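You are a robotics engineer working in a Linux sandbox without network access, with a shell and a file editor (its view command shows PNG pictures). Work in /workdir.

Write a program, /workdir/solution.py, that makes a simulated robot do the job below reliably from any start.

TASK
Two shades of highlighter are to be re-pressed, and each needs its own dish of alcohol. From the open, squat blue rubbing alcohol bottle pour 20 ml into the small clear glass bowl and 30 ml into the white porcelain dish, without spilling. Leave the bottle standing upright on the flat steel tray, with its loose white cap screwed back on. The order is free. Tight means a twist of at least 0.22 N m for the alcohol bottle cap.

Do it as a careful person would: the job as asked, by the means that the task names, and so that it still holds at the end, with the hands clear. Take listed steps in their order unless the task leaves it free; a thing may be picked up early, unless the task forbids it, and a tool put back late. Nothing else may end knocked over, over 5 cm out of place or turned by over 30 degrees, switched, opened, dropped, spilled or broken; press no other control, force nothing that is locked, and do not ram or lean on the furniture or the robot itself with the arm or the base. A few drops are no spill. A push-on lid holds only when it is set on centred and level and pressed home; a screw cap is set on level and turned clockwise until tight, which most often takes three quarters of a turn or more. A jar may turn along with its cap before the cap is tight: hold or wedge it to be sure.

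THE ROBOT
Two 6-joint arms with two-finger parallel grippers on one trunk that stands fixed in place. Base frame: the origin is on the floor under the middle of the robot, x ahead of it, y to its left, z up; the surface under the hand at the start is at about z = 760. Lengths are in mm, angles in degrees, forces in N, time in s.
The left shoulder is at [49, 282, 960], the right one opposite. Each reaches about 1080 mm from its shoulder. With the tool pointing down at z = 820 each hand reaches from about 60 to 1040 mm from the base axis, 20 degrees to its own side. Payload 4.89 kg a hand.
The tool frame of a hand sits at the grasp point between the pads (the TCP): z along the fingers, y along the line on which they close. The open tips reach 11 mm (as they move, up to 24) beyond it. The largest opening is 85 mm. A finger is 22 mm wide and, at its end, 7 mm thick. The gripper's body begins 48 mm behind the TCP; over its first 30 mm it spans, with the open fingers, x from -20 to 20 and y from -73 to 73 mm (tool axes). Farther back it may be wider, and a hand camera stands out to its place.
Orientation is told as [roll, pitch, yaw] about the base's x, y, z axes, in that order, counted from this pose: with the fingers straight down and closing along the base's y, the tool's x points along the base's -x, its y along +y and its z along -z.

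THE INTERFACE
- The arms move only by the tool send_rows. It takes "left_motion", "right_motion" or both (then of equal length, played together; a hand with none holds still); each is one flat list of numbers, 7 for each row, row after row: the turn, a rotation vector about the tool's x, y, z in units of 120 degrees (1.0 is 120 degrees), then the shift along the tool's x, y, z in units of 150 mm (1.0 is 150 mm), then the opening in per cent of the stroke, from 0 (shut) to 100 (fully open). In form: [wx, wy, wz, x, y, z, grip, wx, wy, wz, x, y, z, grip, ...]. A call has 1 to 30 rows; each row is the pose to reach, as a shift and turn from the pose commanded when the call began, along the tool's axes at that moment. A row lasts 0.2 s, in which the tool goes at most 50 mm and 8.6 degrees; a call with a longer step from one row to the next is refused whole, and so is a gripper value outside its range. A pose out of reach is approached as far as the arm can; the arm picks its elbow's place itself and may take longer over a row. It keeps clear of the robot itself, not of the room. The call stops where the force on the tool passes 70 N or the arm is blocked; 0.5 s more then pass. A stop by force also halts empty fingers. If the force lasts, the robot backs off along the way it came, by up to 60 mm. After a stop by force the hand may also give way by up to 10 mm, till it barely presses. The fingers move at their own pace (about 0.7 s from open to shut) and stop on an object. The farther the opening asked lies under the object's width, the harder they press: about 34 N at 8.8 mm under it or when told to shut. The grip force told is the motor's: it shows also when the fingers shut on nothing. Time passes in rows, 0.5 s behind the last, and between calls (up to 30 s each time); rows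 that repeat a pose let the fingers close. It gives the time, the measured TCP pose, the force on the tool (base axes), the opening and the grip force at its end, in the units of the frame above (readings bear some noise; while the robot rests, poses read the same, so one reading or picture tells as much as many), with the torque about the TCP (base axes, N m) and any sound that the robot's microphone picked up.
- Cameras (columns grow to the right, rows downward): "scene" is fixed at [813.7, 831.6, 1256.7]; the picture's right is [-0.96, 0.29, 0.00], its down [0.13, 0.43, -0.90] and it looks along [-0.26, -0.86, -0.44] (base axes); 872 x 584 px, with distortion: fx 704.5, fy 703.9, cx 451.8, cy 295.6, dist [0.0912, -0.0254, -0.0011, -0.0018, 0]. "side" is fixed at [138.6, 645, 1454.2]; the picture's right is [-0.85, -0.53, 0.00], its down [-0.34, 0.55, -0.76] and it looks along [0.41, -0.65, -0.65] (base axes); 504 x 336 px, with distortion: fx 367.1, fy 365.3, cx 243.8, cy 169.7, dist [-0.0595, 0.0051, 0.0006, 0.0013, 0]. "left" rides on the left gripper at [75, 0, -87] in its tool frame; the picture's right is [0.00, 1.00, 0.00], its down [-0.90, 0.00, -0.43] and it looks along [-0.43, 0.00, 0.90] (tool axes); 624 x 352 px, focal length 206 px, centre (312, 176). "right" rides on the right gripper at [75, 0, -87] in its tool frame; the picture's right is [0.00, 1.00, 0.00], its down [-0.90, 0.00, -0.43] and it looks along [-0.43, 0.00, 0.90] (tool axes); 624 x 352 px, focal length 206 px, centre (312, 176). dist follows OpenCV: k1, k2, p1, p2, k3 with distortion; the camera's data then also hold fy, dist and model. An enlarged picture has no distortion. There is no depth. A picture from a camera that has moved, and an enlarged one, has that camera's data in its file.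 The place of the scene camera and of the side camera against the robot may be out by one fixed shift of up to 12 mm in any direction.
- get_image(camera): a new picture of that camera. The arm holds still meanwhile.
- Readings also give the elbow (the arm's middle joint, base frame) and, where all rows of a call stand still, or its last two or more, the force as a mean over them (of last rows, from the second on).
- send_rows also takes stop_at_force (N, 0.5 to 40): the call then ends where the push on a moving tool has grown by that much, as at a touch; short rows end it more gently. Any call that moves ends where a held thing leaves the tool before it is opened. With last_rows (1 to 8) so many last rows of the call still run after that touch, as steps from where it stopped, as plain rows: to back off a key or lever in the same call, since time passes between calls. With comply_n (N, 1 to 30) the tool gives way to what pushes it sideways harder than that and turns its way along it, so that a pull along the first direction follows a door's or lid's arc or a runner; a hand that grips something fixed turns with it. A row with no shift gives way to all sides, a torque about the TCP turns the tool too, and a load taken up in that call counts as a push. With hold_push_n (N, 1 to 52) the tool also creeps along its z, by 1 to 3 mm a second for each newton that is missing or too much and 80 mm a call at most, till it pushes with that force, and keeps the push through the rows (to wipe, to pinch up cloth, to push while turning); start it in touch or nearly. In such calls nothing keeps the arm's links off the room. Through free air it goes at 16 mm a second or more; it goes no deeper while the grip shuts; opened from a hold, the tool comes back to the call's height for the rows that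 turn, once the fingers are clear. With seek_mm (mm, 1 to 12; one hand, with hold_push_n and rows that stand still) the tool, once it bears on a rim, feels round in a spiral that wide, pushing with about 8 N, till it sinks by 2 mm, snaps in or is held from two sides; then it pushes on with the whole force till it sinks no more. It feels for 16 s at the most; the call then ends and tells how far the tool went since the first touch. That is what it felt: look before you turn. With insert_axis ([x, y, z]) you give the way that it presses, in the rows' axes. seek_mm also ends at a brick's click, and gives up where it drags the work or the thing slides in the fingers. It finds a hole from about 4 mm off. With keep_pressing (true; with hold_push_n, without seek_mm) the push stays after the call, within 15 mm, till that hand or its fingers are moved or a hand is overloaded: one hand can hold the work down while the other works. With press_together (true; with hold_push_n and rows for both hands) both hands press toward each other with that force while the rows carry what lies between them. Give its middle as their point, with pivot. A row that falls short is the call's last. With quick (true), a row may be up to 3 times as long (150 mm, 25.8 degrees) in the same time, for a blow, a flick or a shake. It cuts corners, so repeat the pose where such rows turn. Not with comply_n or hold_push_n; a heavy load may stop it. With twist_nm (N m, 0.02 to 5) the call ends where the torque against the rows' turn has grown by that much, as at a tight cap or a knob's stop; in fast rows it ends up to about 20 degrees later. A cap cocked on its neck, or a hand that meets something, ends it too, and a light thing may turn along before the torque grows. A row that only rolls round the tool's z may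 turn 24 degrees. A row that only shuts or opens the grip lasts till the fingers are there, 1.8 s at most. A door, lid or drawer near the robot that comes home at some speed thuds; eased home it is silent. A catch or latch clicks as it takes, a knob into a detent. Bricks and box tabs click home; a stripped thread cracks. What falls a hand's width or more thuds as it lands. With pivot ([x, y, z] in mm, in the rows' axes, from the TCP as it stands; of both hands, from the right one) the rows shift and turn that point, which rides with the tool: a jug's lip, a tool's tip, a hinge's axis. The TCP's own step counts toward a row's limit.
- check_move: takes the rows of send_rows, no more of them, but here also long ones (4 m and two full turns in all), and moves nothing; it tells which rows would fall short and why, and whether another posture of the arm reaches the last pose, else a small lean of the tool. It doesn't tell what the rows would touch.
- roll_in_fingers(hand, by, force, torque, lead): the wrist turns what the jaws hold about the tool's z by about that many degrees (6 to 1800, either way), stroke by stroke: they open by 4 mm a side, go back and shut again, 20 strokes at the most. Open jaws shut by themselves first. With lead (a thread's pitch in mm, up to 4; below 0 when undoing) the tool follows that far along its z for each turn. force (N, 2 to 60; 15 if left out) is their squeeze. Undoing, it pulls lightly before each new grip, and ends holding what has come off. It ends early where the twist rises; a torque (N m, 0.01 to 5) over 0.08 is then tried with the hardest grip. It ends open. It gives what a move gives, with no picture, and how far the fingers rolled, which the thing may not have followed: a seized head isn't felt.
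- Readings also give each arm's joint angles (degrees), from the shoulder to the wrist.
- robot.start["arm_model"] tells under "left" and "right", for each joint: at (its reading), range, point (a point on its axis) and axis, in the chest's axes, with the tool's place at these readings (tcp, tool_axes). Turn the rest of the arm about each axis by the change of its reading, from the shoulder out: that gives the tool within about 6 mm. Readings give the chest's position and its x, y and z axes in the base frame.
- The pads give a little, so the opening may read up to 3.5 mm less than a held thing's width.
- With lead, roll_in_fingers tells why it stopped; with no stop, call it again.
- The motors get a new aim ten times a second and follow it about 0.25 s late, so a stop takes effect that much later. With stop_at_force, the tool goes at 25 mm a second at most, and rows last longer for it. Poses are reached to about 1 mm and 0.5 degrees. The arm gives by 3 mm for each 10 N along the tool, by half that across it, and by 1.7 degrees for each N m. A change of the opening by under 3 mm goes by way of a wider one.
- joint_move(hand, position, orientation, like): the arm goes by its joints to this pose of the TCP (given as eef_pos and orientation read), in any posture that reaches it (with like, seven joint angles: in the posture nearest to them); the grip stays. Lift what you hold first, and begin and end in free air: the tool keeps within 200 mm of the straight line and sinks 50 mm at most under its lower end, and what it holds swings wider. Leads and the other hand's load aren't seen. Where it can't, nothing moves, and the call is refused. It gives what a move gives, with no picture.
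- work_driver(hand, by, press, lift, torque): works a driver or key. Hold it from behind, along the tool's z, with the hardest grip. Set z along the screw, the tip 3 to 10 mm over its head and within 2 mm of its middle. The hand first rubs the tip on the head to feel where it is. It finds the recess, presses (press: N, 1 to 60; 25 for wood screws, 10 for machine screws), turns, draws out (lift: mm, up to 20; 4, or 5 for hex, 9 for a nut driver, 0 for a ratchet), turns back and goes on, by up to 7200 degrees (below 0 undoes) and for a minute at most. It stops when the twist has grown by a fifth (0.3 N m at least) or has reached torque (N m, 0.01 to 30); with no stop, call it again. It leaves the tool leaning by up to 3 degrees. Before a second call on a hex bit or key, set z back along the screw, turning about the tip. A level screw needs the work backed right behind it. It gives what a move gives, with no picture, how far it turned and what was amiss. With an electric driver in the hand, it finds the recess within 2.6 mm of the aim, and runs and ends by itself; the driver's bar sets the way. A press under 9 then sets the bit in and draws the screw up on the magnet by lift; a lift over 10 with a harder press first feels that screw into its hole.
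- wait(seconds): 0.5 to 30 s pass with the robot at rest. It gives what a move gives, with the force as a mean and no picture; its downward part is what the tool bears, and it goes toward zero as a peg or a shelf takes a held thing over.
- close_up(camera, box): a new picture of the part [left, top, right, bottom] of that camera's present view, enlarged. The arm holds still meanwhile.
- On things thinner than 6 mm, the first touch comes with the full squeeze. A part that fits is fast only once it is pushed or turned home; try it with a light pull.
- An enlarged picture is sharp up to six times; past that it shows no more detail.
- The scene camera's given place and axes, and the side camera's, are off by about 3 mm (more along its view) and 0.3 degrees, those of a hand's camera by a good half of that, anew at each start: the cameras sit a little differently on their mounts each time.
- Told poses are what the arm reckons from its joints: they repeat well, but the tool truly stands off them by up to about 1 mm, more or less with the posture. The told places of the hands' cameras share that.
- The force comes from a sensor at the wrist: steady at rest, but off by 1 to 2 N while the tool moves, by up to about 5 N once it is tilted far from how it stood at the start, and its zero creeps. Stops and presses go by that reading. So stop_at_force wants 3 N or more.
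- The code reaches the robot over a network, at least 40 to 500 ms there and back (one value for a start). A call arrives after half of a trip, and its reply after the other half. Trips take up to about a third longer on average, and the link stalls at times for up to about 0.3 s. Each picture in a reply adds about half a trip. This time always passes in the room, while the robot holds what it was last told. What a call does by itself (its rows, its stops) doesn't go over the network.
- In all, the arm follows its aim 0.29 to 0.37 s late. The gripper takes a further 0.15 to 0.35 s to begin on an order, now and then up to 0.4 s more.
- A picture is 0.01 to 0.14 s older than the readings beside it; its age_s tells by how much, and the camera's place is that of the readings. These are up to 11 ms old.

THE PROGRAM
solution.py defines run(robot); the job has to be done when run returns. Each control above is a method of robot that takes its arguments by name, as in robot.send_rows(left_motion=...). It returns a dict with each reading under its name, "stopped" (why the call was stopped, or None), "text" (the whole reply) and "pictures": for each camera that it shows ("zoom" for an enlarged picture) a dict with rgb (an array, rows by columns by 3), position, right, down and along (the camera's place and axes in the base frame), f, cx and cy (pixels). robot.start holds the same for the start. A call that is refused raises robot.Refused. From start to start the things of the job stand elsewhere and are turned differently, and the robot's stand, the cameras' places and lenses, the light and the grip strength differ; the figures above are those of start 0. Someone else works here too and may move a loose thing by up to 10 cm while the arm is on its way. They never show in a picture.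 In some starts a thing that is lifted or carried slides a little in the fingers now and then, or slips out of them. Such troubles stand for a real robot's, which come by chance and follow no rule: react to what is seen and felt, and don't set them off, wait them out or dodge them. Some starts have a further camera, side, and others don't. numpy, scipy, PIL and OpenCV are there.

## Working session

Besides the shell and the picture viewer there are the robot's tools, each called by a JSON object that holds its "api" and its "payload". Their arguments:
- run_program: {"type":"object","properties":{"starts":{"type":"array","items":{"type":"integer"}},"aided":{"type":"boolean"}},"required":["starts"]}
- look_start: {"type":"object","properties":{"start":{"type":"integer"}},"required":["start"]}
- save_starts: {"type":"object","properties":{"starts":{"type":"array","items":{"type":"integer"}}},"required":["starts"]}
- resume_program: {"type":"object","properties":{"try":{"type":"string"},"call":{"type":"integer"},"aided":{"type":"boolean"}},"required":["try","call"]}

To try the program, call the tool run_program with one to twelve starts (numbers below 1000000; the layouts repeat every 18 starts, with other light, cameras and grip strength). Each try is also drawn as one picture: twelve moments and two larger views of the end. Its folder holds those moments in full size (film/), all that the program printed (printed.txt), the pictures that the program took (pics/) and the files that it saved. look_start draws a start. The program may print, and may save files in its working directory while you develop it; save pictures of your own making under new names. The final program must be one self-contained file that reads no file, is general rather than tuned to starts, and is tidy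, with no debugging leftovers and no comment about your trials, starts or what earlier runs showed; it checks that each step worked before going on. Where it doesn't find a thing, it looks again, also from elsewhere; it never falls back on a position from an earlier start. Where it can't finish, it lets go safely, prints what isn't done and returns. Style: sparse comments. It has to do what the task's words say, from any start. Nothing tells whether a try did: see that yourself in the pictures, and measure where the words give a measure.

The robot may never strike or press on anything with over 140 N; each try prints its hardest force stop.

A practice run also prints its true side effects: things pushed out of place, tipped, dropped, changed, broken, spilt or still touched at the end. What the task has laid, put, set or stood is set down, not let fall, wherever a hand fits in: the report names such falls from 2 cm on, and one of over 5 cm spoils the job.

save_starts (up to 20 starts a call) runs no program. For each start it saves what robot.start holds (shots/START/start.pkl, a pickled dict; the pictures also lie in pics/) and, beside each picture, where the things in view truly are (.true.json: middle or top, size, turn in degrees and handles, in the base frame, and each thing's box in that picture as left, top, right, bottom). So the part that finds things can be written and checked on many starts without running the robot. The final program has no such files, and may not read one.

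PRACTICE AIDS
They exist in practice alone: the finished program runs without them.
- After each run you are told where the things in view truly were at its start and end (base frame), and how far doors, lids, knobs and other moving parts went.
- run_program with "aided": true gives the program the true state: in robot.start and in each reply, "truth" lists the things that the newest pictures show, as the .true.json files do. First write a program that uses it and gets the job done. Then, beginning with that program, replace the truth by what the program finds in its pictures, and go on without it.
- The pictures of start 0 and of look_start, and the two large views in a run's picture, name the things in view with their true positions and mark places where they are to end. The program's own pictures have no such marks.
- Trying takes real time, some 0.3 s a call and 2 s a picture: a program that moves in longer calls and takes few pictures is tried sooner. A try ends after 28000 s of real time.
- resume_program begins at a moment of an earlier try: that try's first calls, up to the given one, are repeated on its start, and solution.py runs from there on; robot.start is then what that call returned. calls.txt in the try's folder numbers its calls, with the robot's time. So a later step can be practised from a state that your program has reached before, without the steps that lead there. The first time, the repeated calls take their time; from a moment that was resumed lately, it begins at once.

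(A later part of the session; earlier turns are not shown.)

{"api": "run_program", "payload": {"starts": [45,46,47,48,49,50,51,52,53], "aided": true}}

```text
start 45: the program ran to its end; ended at 311 s after 142 calls; force stops 0; side effects: none; picture: runs/016_start45/film.png
truly, at the start (base frame, mm): rubbing alcohol bottle middle [508.0, -282.0, 811.0], turned -73.0 degrees; small glass bowl middle [795.0, 49.0, 781.0], turned -90.0 degrees; porcelain mixing dish middle [440.0, -473.0, 775.0], turned -25.0 degrees; drying tray top [352.0, 8.0, 761.0], turned -102.0 degrees; drying tray middle [352.0, 8.0, 764.0], turned -102.0 degrees; peach highlighter pan middle [642.0, 4.0, 771.0], turned -87.0 degrees; alcohol bottle cap middle [410.0, -170.0, 768.0], turned -90.0 degrees; copper highlighter pan middle [673.0, 6.0, 771.0], turned -87.0 degrees; sticky note middle [666.0, -66.0, 773.0], its own corners [[628.0, -31.0, 774.0], [631.0, -104.0, 772.0], [704.0, -101.0, 772.0], [701.0, -27.0, 774.0]], 100% lying open; highlighter palette middle [688.0, 7.0, 770.0], turned -87.0 degrees; bronze highlighter pan middle [703.0, 8.0, 771.0], turned -87.0 degrees; palette lid middle [691.0, -58.0, 770.0], turned to 180.0 degrees (shut 0.0, open 180.0); lipstick cap middle [685.0, 135.0, 775.0], turned 86.0 degrees; ribbed hand towel middle [698.0, 50.0, 763.0], its own corners [[555.0, 223.0, 763.0], [565.0, -126.0, 763.0], [824.0, -138.0, 763.0], [820.0, 233.0, 763.0]], 100% lying open; sticky note middle [718.0, -63.0, 773.0], its own corners [[679.0, -28.0, 774.0], [683.0, -102.0, 772.0], [757.0, -97.0, 772.0], [752.0, -24.0, 775.0]], 100% lying open; silicone applicator brush middle [692.0, 169.0, 769.0], turned 0.0 degrees
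truly, at the end (base frame, mm): rubbing alcohol bottle middle [353.0, 8.0, 813.0], turned -22.0 degrees; small glass bowl middle [795.0, 49.0, 781.0], turned -90.0 degrees; porcelain mixing dish middle [440.0, -473.0, 775.0], turned -25.0 degrees; drying tray top [352.0, 8.0, 761.0], turned -102.0 degrees; sponge middle [590.0, -650.0, 776.0]
truly, parts that move: palette lid turns from 0 (shut) to 180 (open) degrees: 180 at the start, 180 to 180 on the way, 180 at the end; compact lid turns from 0 (shut) to 110 (open) degrees: -0 at the start, -0 to -0 on the way, -0 at the end; compact lid turns from 0 (shut) to 110 (open) degrees: -0 at the start, -0 to -0 on the way, -0 at the end; compact lid turns from 0 (shut) to 110 (open) degrees: -0 at the start, -0 to -0 on the way, -0 at the end; compact lid turns from 0 (shut) to 110 (open) degrees: 110 at the start, 110 to 110 on the way, 110 at the end; dial turns from 0 (shut) to 355 (open) degrees: 0 at the start, 0 to 0 on the way, 0 at the end
Done: the dish holds about 31.2 ml
Done: the bowl holds about 20.9 ml

start 46: the program ran to its end; ended at 345 s after 155 calls; force stops 0; side effects: none; picture: runs/016_start46/film.png
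truly, at the start (base frame, mm): rubbing alcohol bottle middle [570.0, -76.0, 811.0], turned -79.0 degrees; small glass bowl middle [895.0, 49.0, 781.0], turned -90.0 degrees; porcelain mixing dish middle [719.0, -437.0, 775.0], turned 72.0 degrees; drying tray top [549.0, 376.0, 761.0], turned 34.0 degrees; pan tamper middle [800.0, -395.0, 789.0], turned -75.0 degrees; paper towel middle [773.0, -255.0, 761.0], its own corners [[752.0, -177.0, 764.0], [697.0, -283.0, 760.0], [795.0, -333.0, 760.0], [849.0, -227.0, 761.0]], 100% lying open; alcohol bottle cap middle [510.0, -170.0, 768.0], turned -90.0 degrees; powder compact middle [900.0, -420.0, 764.0], turned -82.0 degrees; compact lid middle [938.0, -415.0, 792.0], turned to 110.0 degrees (shut 0.0, open 110.0); drying tray middle [549.0, 376.0, 764.0], turned 34.0 degrees; compact lid middle [930.0, -325.0, 771.0], turned to -0.0 degrees (shut 0.0, open 110.0); lipstick cap middle [785.0, 135.0, 775.0], turned 86.0 degrees; powder compact middle [930.0, -325.0, 764.0], turned -96.0 degrees; silicone applicator brush middle [792.0, 169.0, 769.0], turned 0.0 degrees; makeup spatula middle [785.0, 185.0, 767.0], turned -1.0 degrees; sticky note middle [766.0, -66.0, 773.0], its own corners [[728.0, -31.0, 774.0], [731.0, -104.0, 772.0], [804.0, -101.0, 772.0], [801.0, -27.0, 774.0]], 100% lying open
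truly, at the end (base frame, mm): rubbing alcohol bottle middle [550.0, 377.0, 813.0], turned -55.0 degrees; small glass bowl middle [895.0, 49.0, 781.0], turned -90.0 degrees; porcelain mixing dish middle [719.0, -437.0, 775.0], turned 72.0 degrees; drying tray top [549.0, 376.0, 761.0], turned 34.0 degrees
truly, parts that move: compact lid turns from 0 (shut) to 110 (open) degrees: 110 at the start, 110 to 110 on the way, 110 at the end; compact lid turns from 0 (shut) to 110 (open) degrees: -0 at the start, -0 to -0 on the way, -0 at the end; palette lid turns from 0 (shut) to 180 (open) degrees: 180 at the start, 180 to 180 on the way, 180 at the end; compact lid turns from 0 (shut) to 110 (open) degrees: -0 at the start, -0 to -0 on the way, -0 at the end; dial turns from 0 (shut) to 355 (open) degrees: 0 at the start, 0 to 0 on the way, 0 at the end; compact lid turns from 0 (shut) to 110 (open) degrees: -0 at the start, -0 to -0 on the way, -0 at the end; desk fan speed dial turns from 0 (shut) to 120 (open) degrees: 0 at the start, 0 to 0 on the way, 0 at the end; digital scale tare button slides from 0 (shut) to 2 (open) mm: -0 at the start, -0 to -0 on the way, -0 at the end
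Trying again: the right arm was stopped: stopped in row 6 (right hand): the held thing left the tool; the commanded pose is now the measured one
Done: the dish holds about 31.3 ml
Done: the bowl holds about 21.7 ml

start 47: the program ran to its end; ended at 310 s after 139 calls; force stops 0; side effects: none; picture: runs/016_start47/film.png
truly, at the start (base frame, mm): rubbing alcohol bottle middle [548.0, 75.0, 811.0], turned 15.0 degrees; small glass bowl middle [945.0, 199.0, 781.0], turned -90.0 degrees; porcelain mixing dish middle [651.0, -53.0, 775.0], turned -78.0 degrees; drying tray top [606.0, 242.0, 761.0], turned -87.0 degrees; alcohol bottle cap middle [560.0, -20.0, 768.0], turned -90.0 degrees; drying tray middle [606.0, 242.0, 764.0], turned -87.0 degrees; paper towel middle [823.0, -105.0, 761.0], its own corners [[802.0, -27.0, 764.0], [747.0, -133.0, 760.0], [845.0, -183.0, 760.0], [899.0, -77.0, 761.0]], 100% lying open; pan tamper middle [850.0, -245.0, 789.0], turned -75.0 degrees
truly, at the end (base frame, mm): rubbing alcohol bottle middle [608.0, 241.0, 813.0], turned 48.0 degrees; small glass bowl middle [945.0, 199.0, 781.0], turned -90.0 degrees; porcelain mixing dish middle [651.0, -53.0, 775.0], turned -78.0 degrees; drying tray top [606.0, 242.0, 761.0], turned -87.0 degrees
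truly, parts that move: palette lid turns from 0 (shut) to 180 (open) degrees: 180 at the start, 180 to 180 on the way, 180 at the end; compact lid turns from 0 (shut) to 110 (open) degrees: -0 at the start, -0 to -0 on the way, -0 at the end; compact lid turns from 0 (shut) to 110 (open) degrees: 110 at the start, 110 to 110 on the way, 110 at the end; compact lid turns from 0 (shut) to 110 (open) degrees: -0 at the start, -0 to -0 on the way, -0 at the end; digital scale tare button slides from 0 (shut) to 2 (open) mm: -0 at the start, -0 to -0 on the way, -0 at the end; compact lid turns from 0 (shut) to 110 (open) degrees: -0 at the start, -0 to -0 on the way, -0 at the end
Done: the dish holds about 31.5 ml
Done: the bowl holds about 21.3 ml

start 48: the program ran to its end; ended at 366 s after 139 calls; force stops 0; side effects: none; picture: runs/016_start48/film.png
truly, at the start (base frame, mm): rubbing alcohol bottle middle [570.0, 95.0, 811.0], turned -30.0 degrees; small glass bowl middle [895.0, 100.0, 781.0], turned -90.0 degrees; porcelain mixing dish middle [598.0, -409.0, 775.0], turned -180.0 degrees; drying tray top [452.0, 294.0, 761.0], turned 102.0 degrees; alcohol bottle cap middle [510.0, -120.0, 768.0], turned -90.0 degrees; drying tray middle [452.0, 294.0, 764.0], turned 102.0 degrees; makeup spatula middle [785.0, 235.0, 767.0], turned -1.0 degrees; silicone applicator brush middle [792.0, 219.0, 769.0], turned 0.0 degrees; lipstick cap middle [785.0, 185.0, 775.0], turned 86.0 degrees; lipstick middle [819.0, 183.0, 775.0], turned 86.0 degrees; face cloth middle [810.0, 435.0, 773.0], its own corners [[673.0, 576.0, 768.0], [677.0, 311.0, 767.0], [943.0, 313.0, 775.0], [940.0, 559.0, 775.0]], 100% lying open; paper towel middle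 [773.0, -205.0, 761.0], its own corners [[752.0, -127.0, 764.0], [697.0, -233.0, 760.0], [795.0, -283.0, 760.0], [849.0, -176.0, 761.0]], 100% lying open; face cloth middle [817.0, 424.0, 763.0], its own corners [[676.0, 555.0, 763.0], [690.0, 292.0, 763.0], [961.0, 309.0, 763.0], [948.0, 554.0, 763.0]], 100% lying open; sticky note middle [766.0, -16.0, 773.0], its own corners [[728.0, 19.0, 774.0], [731.0, -54.0, 772.0], [804.0, -51.0, 772.0], [801.0, 23.0, 774.0]], 100% lying open; face cloth middle [830.0, 422.0, 768.0], its own corners [[690.0, 554.0, 768.0], [709.0, 292.0, 769.0], [975.0, 306.0, 768.0], [958.0, 552.0, 768.0]], 100% lying open
truly, at the end (base frame, mm): rubbing alcohol bottle middle [453.0, 297.0, 813.0], turned -7.0 degrees; small glass bowl middle [895.0, 100.0, 781.0], turned -90.0 degrees; porcelain mixing dish middle [598.0, -409.0, 775.0], turned -180.0 degrees; drying tray top [452.0, 294.0, 761.0], turned 102.0 degrees
truly, parts that move: palette lid turns from 0 (shut) to 180 (open) degrees: 180 at the start, 180 to 180 on the way, 180 at the end; compact lid turns from 0 (shut) to 110 (open) degrees: -0 at the start, -0 to -0 on the way, -0 at the end; compact lid turns from 0 (shut) to 110 (open) degrees: -0 at the start, -0 to -0 on the way, -0 at the end; dial turns from 0 (shut) to 355 (open) degrees: 0 at the start, 0 to 0 on the way, 0 at the end; compact lid turns from 0 (shut) to 110 (open) degrees: 110 at the start, 110 to 110 on the way, 110 at the end; compact lid turns from 0 (shut) to 110 (open) degrees: 110 at the start, 110 to 110 on the way, 110 at the end
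Done: the dish holds about 31.3 ml
Done: the bowl holds about 20.1 ml

start 49: the program ran to its end; ended at 347 s after 166 calls; force stops 11, the hardest at 107 N; side effects: none; picture: runs/016_start49/film.png
truly, at the start (base frame, mm): rubbing alcohol bottle middle [455.0, -306.0, 811.0], turned -102.0 degrees; small glass bowl middle [845.0, 0.0, 781.0], turned -90.0 degrees; porcelain mixing dish middle [586.0, -421.0, 775.0], turned 0.0 degrees; drying tray top [399.0, 151.0, 761.0], turned -33.0 degrees; peach highlighter pan middle [692.0, -45.0, 771.0], turned -87.0 degrees; copper highlighter pan middle [723.0, -44.0, 771.0], turned -87.0 degrees; sticky note middle [716.0, -116.0, 773.0], its own corners [[678.0, -81.0, 774.0], [681.0, -154.0, 772.0], [754.0, -151.0, 772.0], [751.0, -77.0, 774.0]], 100% lying open; highlighter palette middle [738.0, -43.0, 770.0], turned -87.0 degrees; bronze highlighter pan middle [753.0, -42.0, 771.0], turned -87.0 degrees; lipstick cap middle [735.0, 85.0, 775.0], turned 86.0 degrees; ribbed hand towel middle [748.0, 0.0, 763.0], its own corners [[605.0, 173.0, 763.0], [615.0, -176.0, 763.0], [874.0, -188.0, 763.0], [870.0, 184.0, 763.0]], 100% lying open; palette lid middle [741.0, -108.0, 770.0], turned to 180.0 degrees (shut 0.0, open 180.0); alcohol bottle cap middle [460.0, -220.0, 768.0], turned -90.0 degrees; sticky note middle [768.0, -113.0, 773.0], its own corners [[729.0, -78.0, 774.0], [733.0, -152.0, 772.0], [807.0, -147.0, 772.0], [802.0, -74.0, 775.0]], 100% lying open; silicone applicator brush middle [742.0, 119.0, 769.0], turned 0.0 degrees; champagne highlighter pan middle [783.0, -41.0, 771.0], turned -87.0 degrees
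truly, at the end (base frame, mm): rubbing alcohol bottle middle [392.0, 149.0, 813.0], turned -2.0 degrees; small glass bowl middle [845.0, 0.0, 781.0], turned -90.0 degrees; porcelain mixing dish middle [586.0, -421.0, 775.0], turned 0.0 degrees; drying tray top [399.0, 151.0, 761.0], turned -33.0 degrees; alcohol bottle cap middle [468.0, 292.0, 768.0], turned -178.0 degrees; drying tray middle [399.0, 151.0, 764.0], turned -33.0 degrees; makeup spatula middle [735.0, 135.0, 767.0], turned -1.0 degrees; silicone applicator brush middle [742.0, 119.0, 769.0], turned 0.0 degrees; lipstick cap middle [735.0, 85.0, 775.0], turned 86.0 degrees; face cloth middle [760.0, 335.0, 773.0], its own corners [[623.0, 476.0, 768.0], [627.0, 211.0, 767.0], [893.0, 213.0, 775.0], [890.0, 459.0, 775.0]], 100% lying open; lipstick middle [769.0, 83.0, 775.0], turned 86.0 degrees; face cloth middle [767.0, 324.0, 763.0], its own corners [[626.0, 455.0, 763.0], [640.0, 192.0, 763.0], [911.0, 209.0, 763.0], [898.0, 454.0, 763.0]], 100% lying open; peach highlighter pan middle [692.0, -45.0, 771.0], turned -87.0 degrees; face cloth middle [780.0, 322.0, 768.0], its own corners [[640.0, 454.0, 768.0], [659.0, 192.0, 769.0], [925.0, 206.0, 768.0], [908.0, 452.0, 768.0]], 100% lying open; ribbed hand towel middle [748.0, 0.0, 763.0], its own corners [[605.0, 173.0, 763.0], [615.0, -176.0, 763.0], [874.0, -188.0, 763.0], [870.0, 184.0, 763.0]], 100% lying open; copper highlighter pan middle [723.0, -44.0, 771.0], turned -87.0 degrees
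truly, parts that move: palette lid turns from 0 (shut) to 180 (open) degrees: 180 at the start, 180 to 180 on the way, 180 at the end; compact lid turns from 0 (shut) to 110 (open) degrees: -0 at the start, -0 to -0 on the way, -0 at the end; compact lid turns from 0 (shut) to 110 (open) degrees: 110 at the start, 110 to 110 on the way, 110 at the end; compact lid turns from 0 (shut) to 110 (open) degrees: -0 at the start, -0 to -0 on the way, -0 at the end; dial turns from 0 (shut) to 355 (open) degrees: 0 at the start, 0 to 0 on the way, 0 at the end; compact lid turns from 0 (shut) to 110 (open) degrees: -0 at the start, -0 to -0 on the way, -0 at the end
in: the right arm was stopped: stopped in row 4 (left hand): the force on the tool passed its limit at 82 N (the readings are from after the stop) (hand on the other arm); the commanded pose is now the measured one
Trying again: the right arm was stopped: stopped in row 4 (left hand): the force on the tool passed its limit at 107 N (the readings are from after the stop) (hand on the other arm); the commanded pose is now the measured one
Trying again: the right arm was stopped: stopped in row 4 (left hand): the force on the tool passed its limit at 104 N (the readings are from after the stop) (hand on the other arm); the commanded pose is now the measured one
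Not done: the cap screwed tight (the right arm was stopped: stopped in row 4 (left hand): the force on the tool passed its limit at 104 N (the readings are from after the stop) (hand on the other arm); the commanded pose is now the measured one)
Trying again: the left arm was stopped: stopped in row 3 (left hand): the force on the tool passed its limit at 81 N (the readings are from after the stop) (hand on the other arm); the commanded pose is now the measured one
Trying again: the left arm was stopped: stopped in row 4 (left hand): the force on the tool passed its limit at 107 N (the readings are from after the stop) (hand on the other arm); the commanded pose is now the measured one
Trying again: the left arm was stopped: stopped in row 3 (left hand): the force on the tool passed its limit at 82 N (the readings are from after the stop) (hand on the other arm); the commanded pose is now the measured one
Trying again: the left arm was stopped: stopped in row 3 (left hand): the force on the tool passed its limit at 99 N (the readings are from after the stop) (hand on the other arm); the commanded pose is now the measured one
Trying again: the left arm was stopped: stopped in row 3 (left hand): the force on the tool passed its limit at 83 N (the readings are from after the stop) (hand on the other arm); the commanded pose is now the measured one
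Trying again: the left arm was stopped: stopped in row 3 (right hand): the force on the tool passed its limit at 106 N (the readings are from after the stop) (hand on the other arm); the commanded pose is now the measured one
Not done: the hands clear (the left arm was stopped: stopped in row 3 (right hand): the force on the tool passed its limit at 106 N (the readings are from after the stop) (hand on the other arm); the commanded pose is now the measured one)

start 50: the program ran to its end; ended at 324 s after 137 calls; force stops 0; side effects: none; picture: runs/016_start50/film.png
truly, at the start (base frame, mm): rubbing alcohol bottle middle [667.0, -140.0, 811.0], turned -158.0 degrees; small glass bowl middle [995.0, -1.0, 781.0], turned -90.0 degrees; porcelain mixing dish middle [636.0, -302.0, 775.0], turned -13.0 degrees; drying tray top [629.0, 58.0, 761.0], turned 142.0 degrees; drying tray middle [629.0, 58.0, 764.0], turned 142.0 degrees; alcohol bottle cap middle [610.0, -220.0, 768.0], turned -90.0 degrees
truly, at the end (base frame, mm): rubbing alcohol bottle middle [630.0, 56.0, 813.0], turned -133.0 degrees; small glass bowl middle [995.0, -1.0, 781.0], turned -90.0 degrees; porcelain mixing dish middle [636.0, -302.0, 775.0], turned -13.0 degrees; drying tray top [629.0, 58.0, 761.0], turned 142.0 degrees
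truly, parts that move: palette lid turns from 0 (shut) to 180 (open) degrees: 180 at the start, 180 to 180 on the way, 180 at the end; compact lid turns from 0 (shut) to 110 (open) degrees: -0 at the start, -0 to -0 on the way, -0 at the end
Done: the dish holds about 30.6 ml
Done: the bowl holds about 20.7 ml

start 51: the program ran to its end; ended at 310 s after 140 calls; force stops 0; side effects: none; picture: runs/016_start51/film.png
truly, at the start (base frame, mm): rubbing alcohol bottle middle [653.0, -63.0, 811.0], turned 5.0 degrees; small glass bowl middle [945.0, 99.0, 781.0], turned -90.0 degrees; porcelain mixing dish middle [520.0, -391.0, 775.0], turned -150.0 degrees; drying tray top [594.0, 419.0, 761.0], turned 93.0 degrees; pan tamper middle [850.0, -345.0, 789.0], turned -75.0 degrees; alcohol bottle cap middle [560.0, -120.0, 768.0], turned -90.0 degrees; drying tray middle [594.0, 419.0, 764.0], turned 93.0 degrees; paper towel middle [823.0, -205.0, 761.0], its own corners [[802.0, -127.0, 764.0], [747.0, -233.0, 760.0], [845.0, -283.0, 760.0], [899.0, -177.0, 761.0]], 100% lying open; sponge middle [740.0, -600.0, 776.0]; lipstick cap middle [835.0, 185.0, 775.0], turned 86.0 degrees
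truly, at the end (base frame, mm): rubbing alcohol bottle middle [595.0, 420.0, 813.0], turned 76.0 degrees; small glass bowl middle [945.0, 99.0, 781.0], turned -90.0 degrees; porcelain mixing dish middle [520.0, -391.0, 775.0], turned -150.0 degrees; drying tray top [594.0, 419.0, 761.0], turned 93.0 degrees
truly, parts that move: palette lid turns from 0 (shut) to 180 (open) degrees: 180 at the start, 180 to 180 on the way, 180 at the end; compact lid turns from 0 (shut) to 110 (open) degrees: -0 at the start, -0 to -0 on the way, -0 at the end; compact lid turns from 0 (shut) to 110 (open) degrees: 110 at the start, 110 to 110 on the way, 110 at the end; compact lid turns from 0 (shut) to 110 (open) degrees: -0 at the start, -0 to -0 on the way, -0 at the end; dial turns from 0 (shut) to 355 (open) degrees: 0 at the start, 0 to 0 on the way, 0 at the end; digital scale tare button slides from 0 (shut) to 2 (open) mm: -0 at the start, -0 to -0 on the way, -0 at the end; compact lid turns from 0 (shut) to 110 (open) degrees: -0 at the start, -0 to -0 on the way, -0 at the end; desk fan vanes turns from 0 (shut) to 180 (open) degrees: 0 at the start, 0 to 0 on the way, 0 at the end
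Done: the dish holds about 30.5 ml
Done: the bowl holds about 20.5 ml

start 52: the program ran to its end; ended at 313 s after 140 calls; force stops 0; side effects: none; picture: runs/016_start52/film.png
truly, at the start (base frame, mm): rubbing alcohol bottle middle [606.0, 11.0, 811.0], turned 83.0 degrees; small glass bowl middle [945.0, 149.0, 781.0], turned -90.0 degrees; porcelain mixing dish middle [647.0, -357.0, 775.0], turned -93.0 degrees; drying tray top [606.0, 435.0, 761.0], turned 65.0 degrees; alcohol bottle cap middle [560.0, -70.0, 768.0], turned -90.0 degrees; drying tray middle [606.0, 435.0, 764.0], turned 65.0 degrees; paper towel middle [823.0, -155.0, 761.0], its own corners [[802.0, -77.0, 764.0], [747.0, -183.0, 760.0], [845.0, -233.0, 760.0], [899.0, -127.0, 761.0]], 100% lying open; peach highlighter pan middle [792.0, 104.0, 771.0], turned -87.0 degrees; lipstick cap middle [835.0, 235.0, 775.0], turned 86.0 degrees; silicone applicator brush middle [842.0, 269.0, 769.0], turned 0.0 degrees; makeup spatula middle [836.0, 285.0, 767.0], turned -1.0 degrees; copper highlighter pan middle [823.0, 106.0, 771.0], turned -87.0 degrees; pan tamper middle [850.0, -295.0, 789.0], turned -75.0 degrees; lipstick middle [869.0, 232.0, 775.0], turned 86.0 degrees; ribbed hand towel middle [848.0, 150.0, 763.0], its own corners [[705.0, 323.0, 763.0], [715.0, -26.0, 763.0], [974.0, -38.0, 763.0], [970.0, 333.0, 763.0]], 100% lying open; highlighter palette middle [838.0, 107.0, 770.0], turned -87.0 degrees
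truly, at the end (base frame, mm): rubbing alcohol bottle middle [610.0, 435.0, 813.0], turned 130.0 degrees; small glass bowl middle [945.0, 149.0, 781.0], turned -90.0 degrees; porcelain mixing dish middle [647.0, -357.0, 775.0], turned -93.0 degrees; drying tray top [606.0, 435.0, 761.0], turned 65.0 degrees
truly, parts that move: palette lid turns from 0 (shut) to 180 (open) degrees: 180 at the start, 180 to 180 on the way, 180 at the end; compact lid turns from 0 (shut) to 110 (open) degrees: -0 at the start, -0 to -0 on the way, -0 at the end; compact lid turns from 0 (shut) to 110 (open) degrees: -0 at the start, -0 to -0 on the way, -0 at the end; compact lid turns from 0 (shut) to 110 (open) degrees: 110 at the start, 110 to 110 on the way, 110 at the end; dial turns from 0 (shut) to 355 (open) degrees: 0 at the start, 0 to 0 on the way, 0 at the end; digital scale tare button slides from 0 (shut) to 2 (open) mm: -0 at the start, -0 to -0 on the way, -0 at the end; desk fan vanes turns from 0 (shut) to 180 (open) degrees: 0 at the start, 0 to 0 on the way, 0 at the end; desk fan speed dial turns from 0 (shut) to 120 (open) degrees: 0 at the start, 0 to 0 on the way, 0 at the end
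Done: the dish holds about 29.6 ml
Done: the bowl holds about 20.9 ml

start 53: the program ran to its end; ended at 339 s after 170 calls; force stops 0; side effects: none; picture: runs/016_start53/film.png
truly, at the start (base frame, mm): rubbing alcohol bottle middle [360.0, -12.0, 811.0], turned 177.0 degrees; small glass bowl middle [795.0, 99.0, 781.0], turned -90.0 degrees; porcelain mixing dish middle [523.0, -459.0, 775.0], turned -164.0 degrees; drying tray top [490.0, 387.0, 761.0], turned -91.0 degrees; pan tamper middle [700.0, -345.0, 789.0], turned -75.0 degrees; paper towel middle [673.0, -205.0, 761.0], its own corners [[652.0, -127.0, 764.0], [597.0, -233.0, 760.0], [695.0, -283.0, 760.0], [749.0, -177.0, 761.0]], 100% lying open; lipstick cap middle [685.0, 185.0, 775.0], turned 86.0 degrees; silicone applicator brush middle [692.0, 219.0, 769.0], turned 0.0 degrees; makeup spatula middle [686.0, 235.0, 767.0], turned -1.0 degrees; peach highlighter pan middle [642.0, 54.0, 771.0], turned -87.0 degrees; lipstick middle [719.0, 182.0, 775.0], turned 86.0 degrees; copper highlighter pan middle [673.0, 56.0, 771.0], turned -87.0 degrees; ribbed hand towel middle [698.0, 100.0, 763.0], its own corners [[555.0, 273.0, 763.0], [565.0, -76.0, 763.0], [824.0, -88.0, 763.0], [820.0, 283.0, 763.0]], 100% lying open; drying tray middle [490.0, 387.0, 764.0], turned -91.0 degrees; highlighter palette middle [688.0, 57.0, 770.0], turned -87.0 degrees; compact lid middle [830.0, -275.0, 771.0], turned to -0.0 degrees (shut 0.0, open 110.0)
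truly, at the end (base frame, mm): rubbing alcohol bottle middle [493.0, 391.0, 813.0], turned -142.0 degrees; small glass bowl middle [795.0, 99.0, 781.0], turned -90.0 degrees; porcelain mixing dish middle [523.0, -459.0, 775.0], turned -164.0 degrees; drying tray top [490.0, 387.0, 761.0], turned -91.0 degrees; digital scale tare button middle [579.0, 710.0, 779.0], slid to -0.0 (shut 0.0, open 2.0); sponge middle [590.0, -600.0, 776.0]
truly, parts that move: compact lid turns from 0 (shut) to 110 (open) degrees: -0 at the start, -0 to -0 on the way, -0 at the end; compact lid turns from 0 (shut) to 110 (open) degrees: -0 at the start, -0 to -0 on the way, -0 at the end; compact lid turns from 0 (shut) to 110 (open) degrees: 110 at the start, 110 to 110 on the way, 110 at the end; compact lid turns from 0 (shut) to 110 (open) degrees: -0 at the start, -0 to -0 on the way, -0 at the end; palette lid turns from 0 (shut) to 180 (open) degrees: 180 at the start, 180 to 180 on the way, 180 at the end; digital scale tare button slides from 0 (shut) to 2 (open) mm: -0 at the start, -0 to -0 on the way, -0 at the end; dial turns from 0 (shut) to 355 (open) degrees: 0 at the start, 0 to 0 on the way, 0 at the end; desk fan vanes turns from 0 (shut) to 180 (open) degrees: 0 at the start, 0 to 0 on the way, 0 at the end
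Trying again: the right arm was stopped: stopped in row 6 (right hand): the held thing left the tool; the commanded pose is now the measured one
Trying again: the bottle's mouth can't be seen
Could not back off: the right arm was stopped: stopped in row 1 (right hand): the held thing left the tool; the commanded pose is now the measured one
Trying again: the bottle slipped out
Done: the dish holds about 31.9 ml
Done: the bowl holds about 20.9 ml
```

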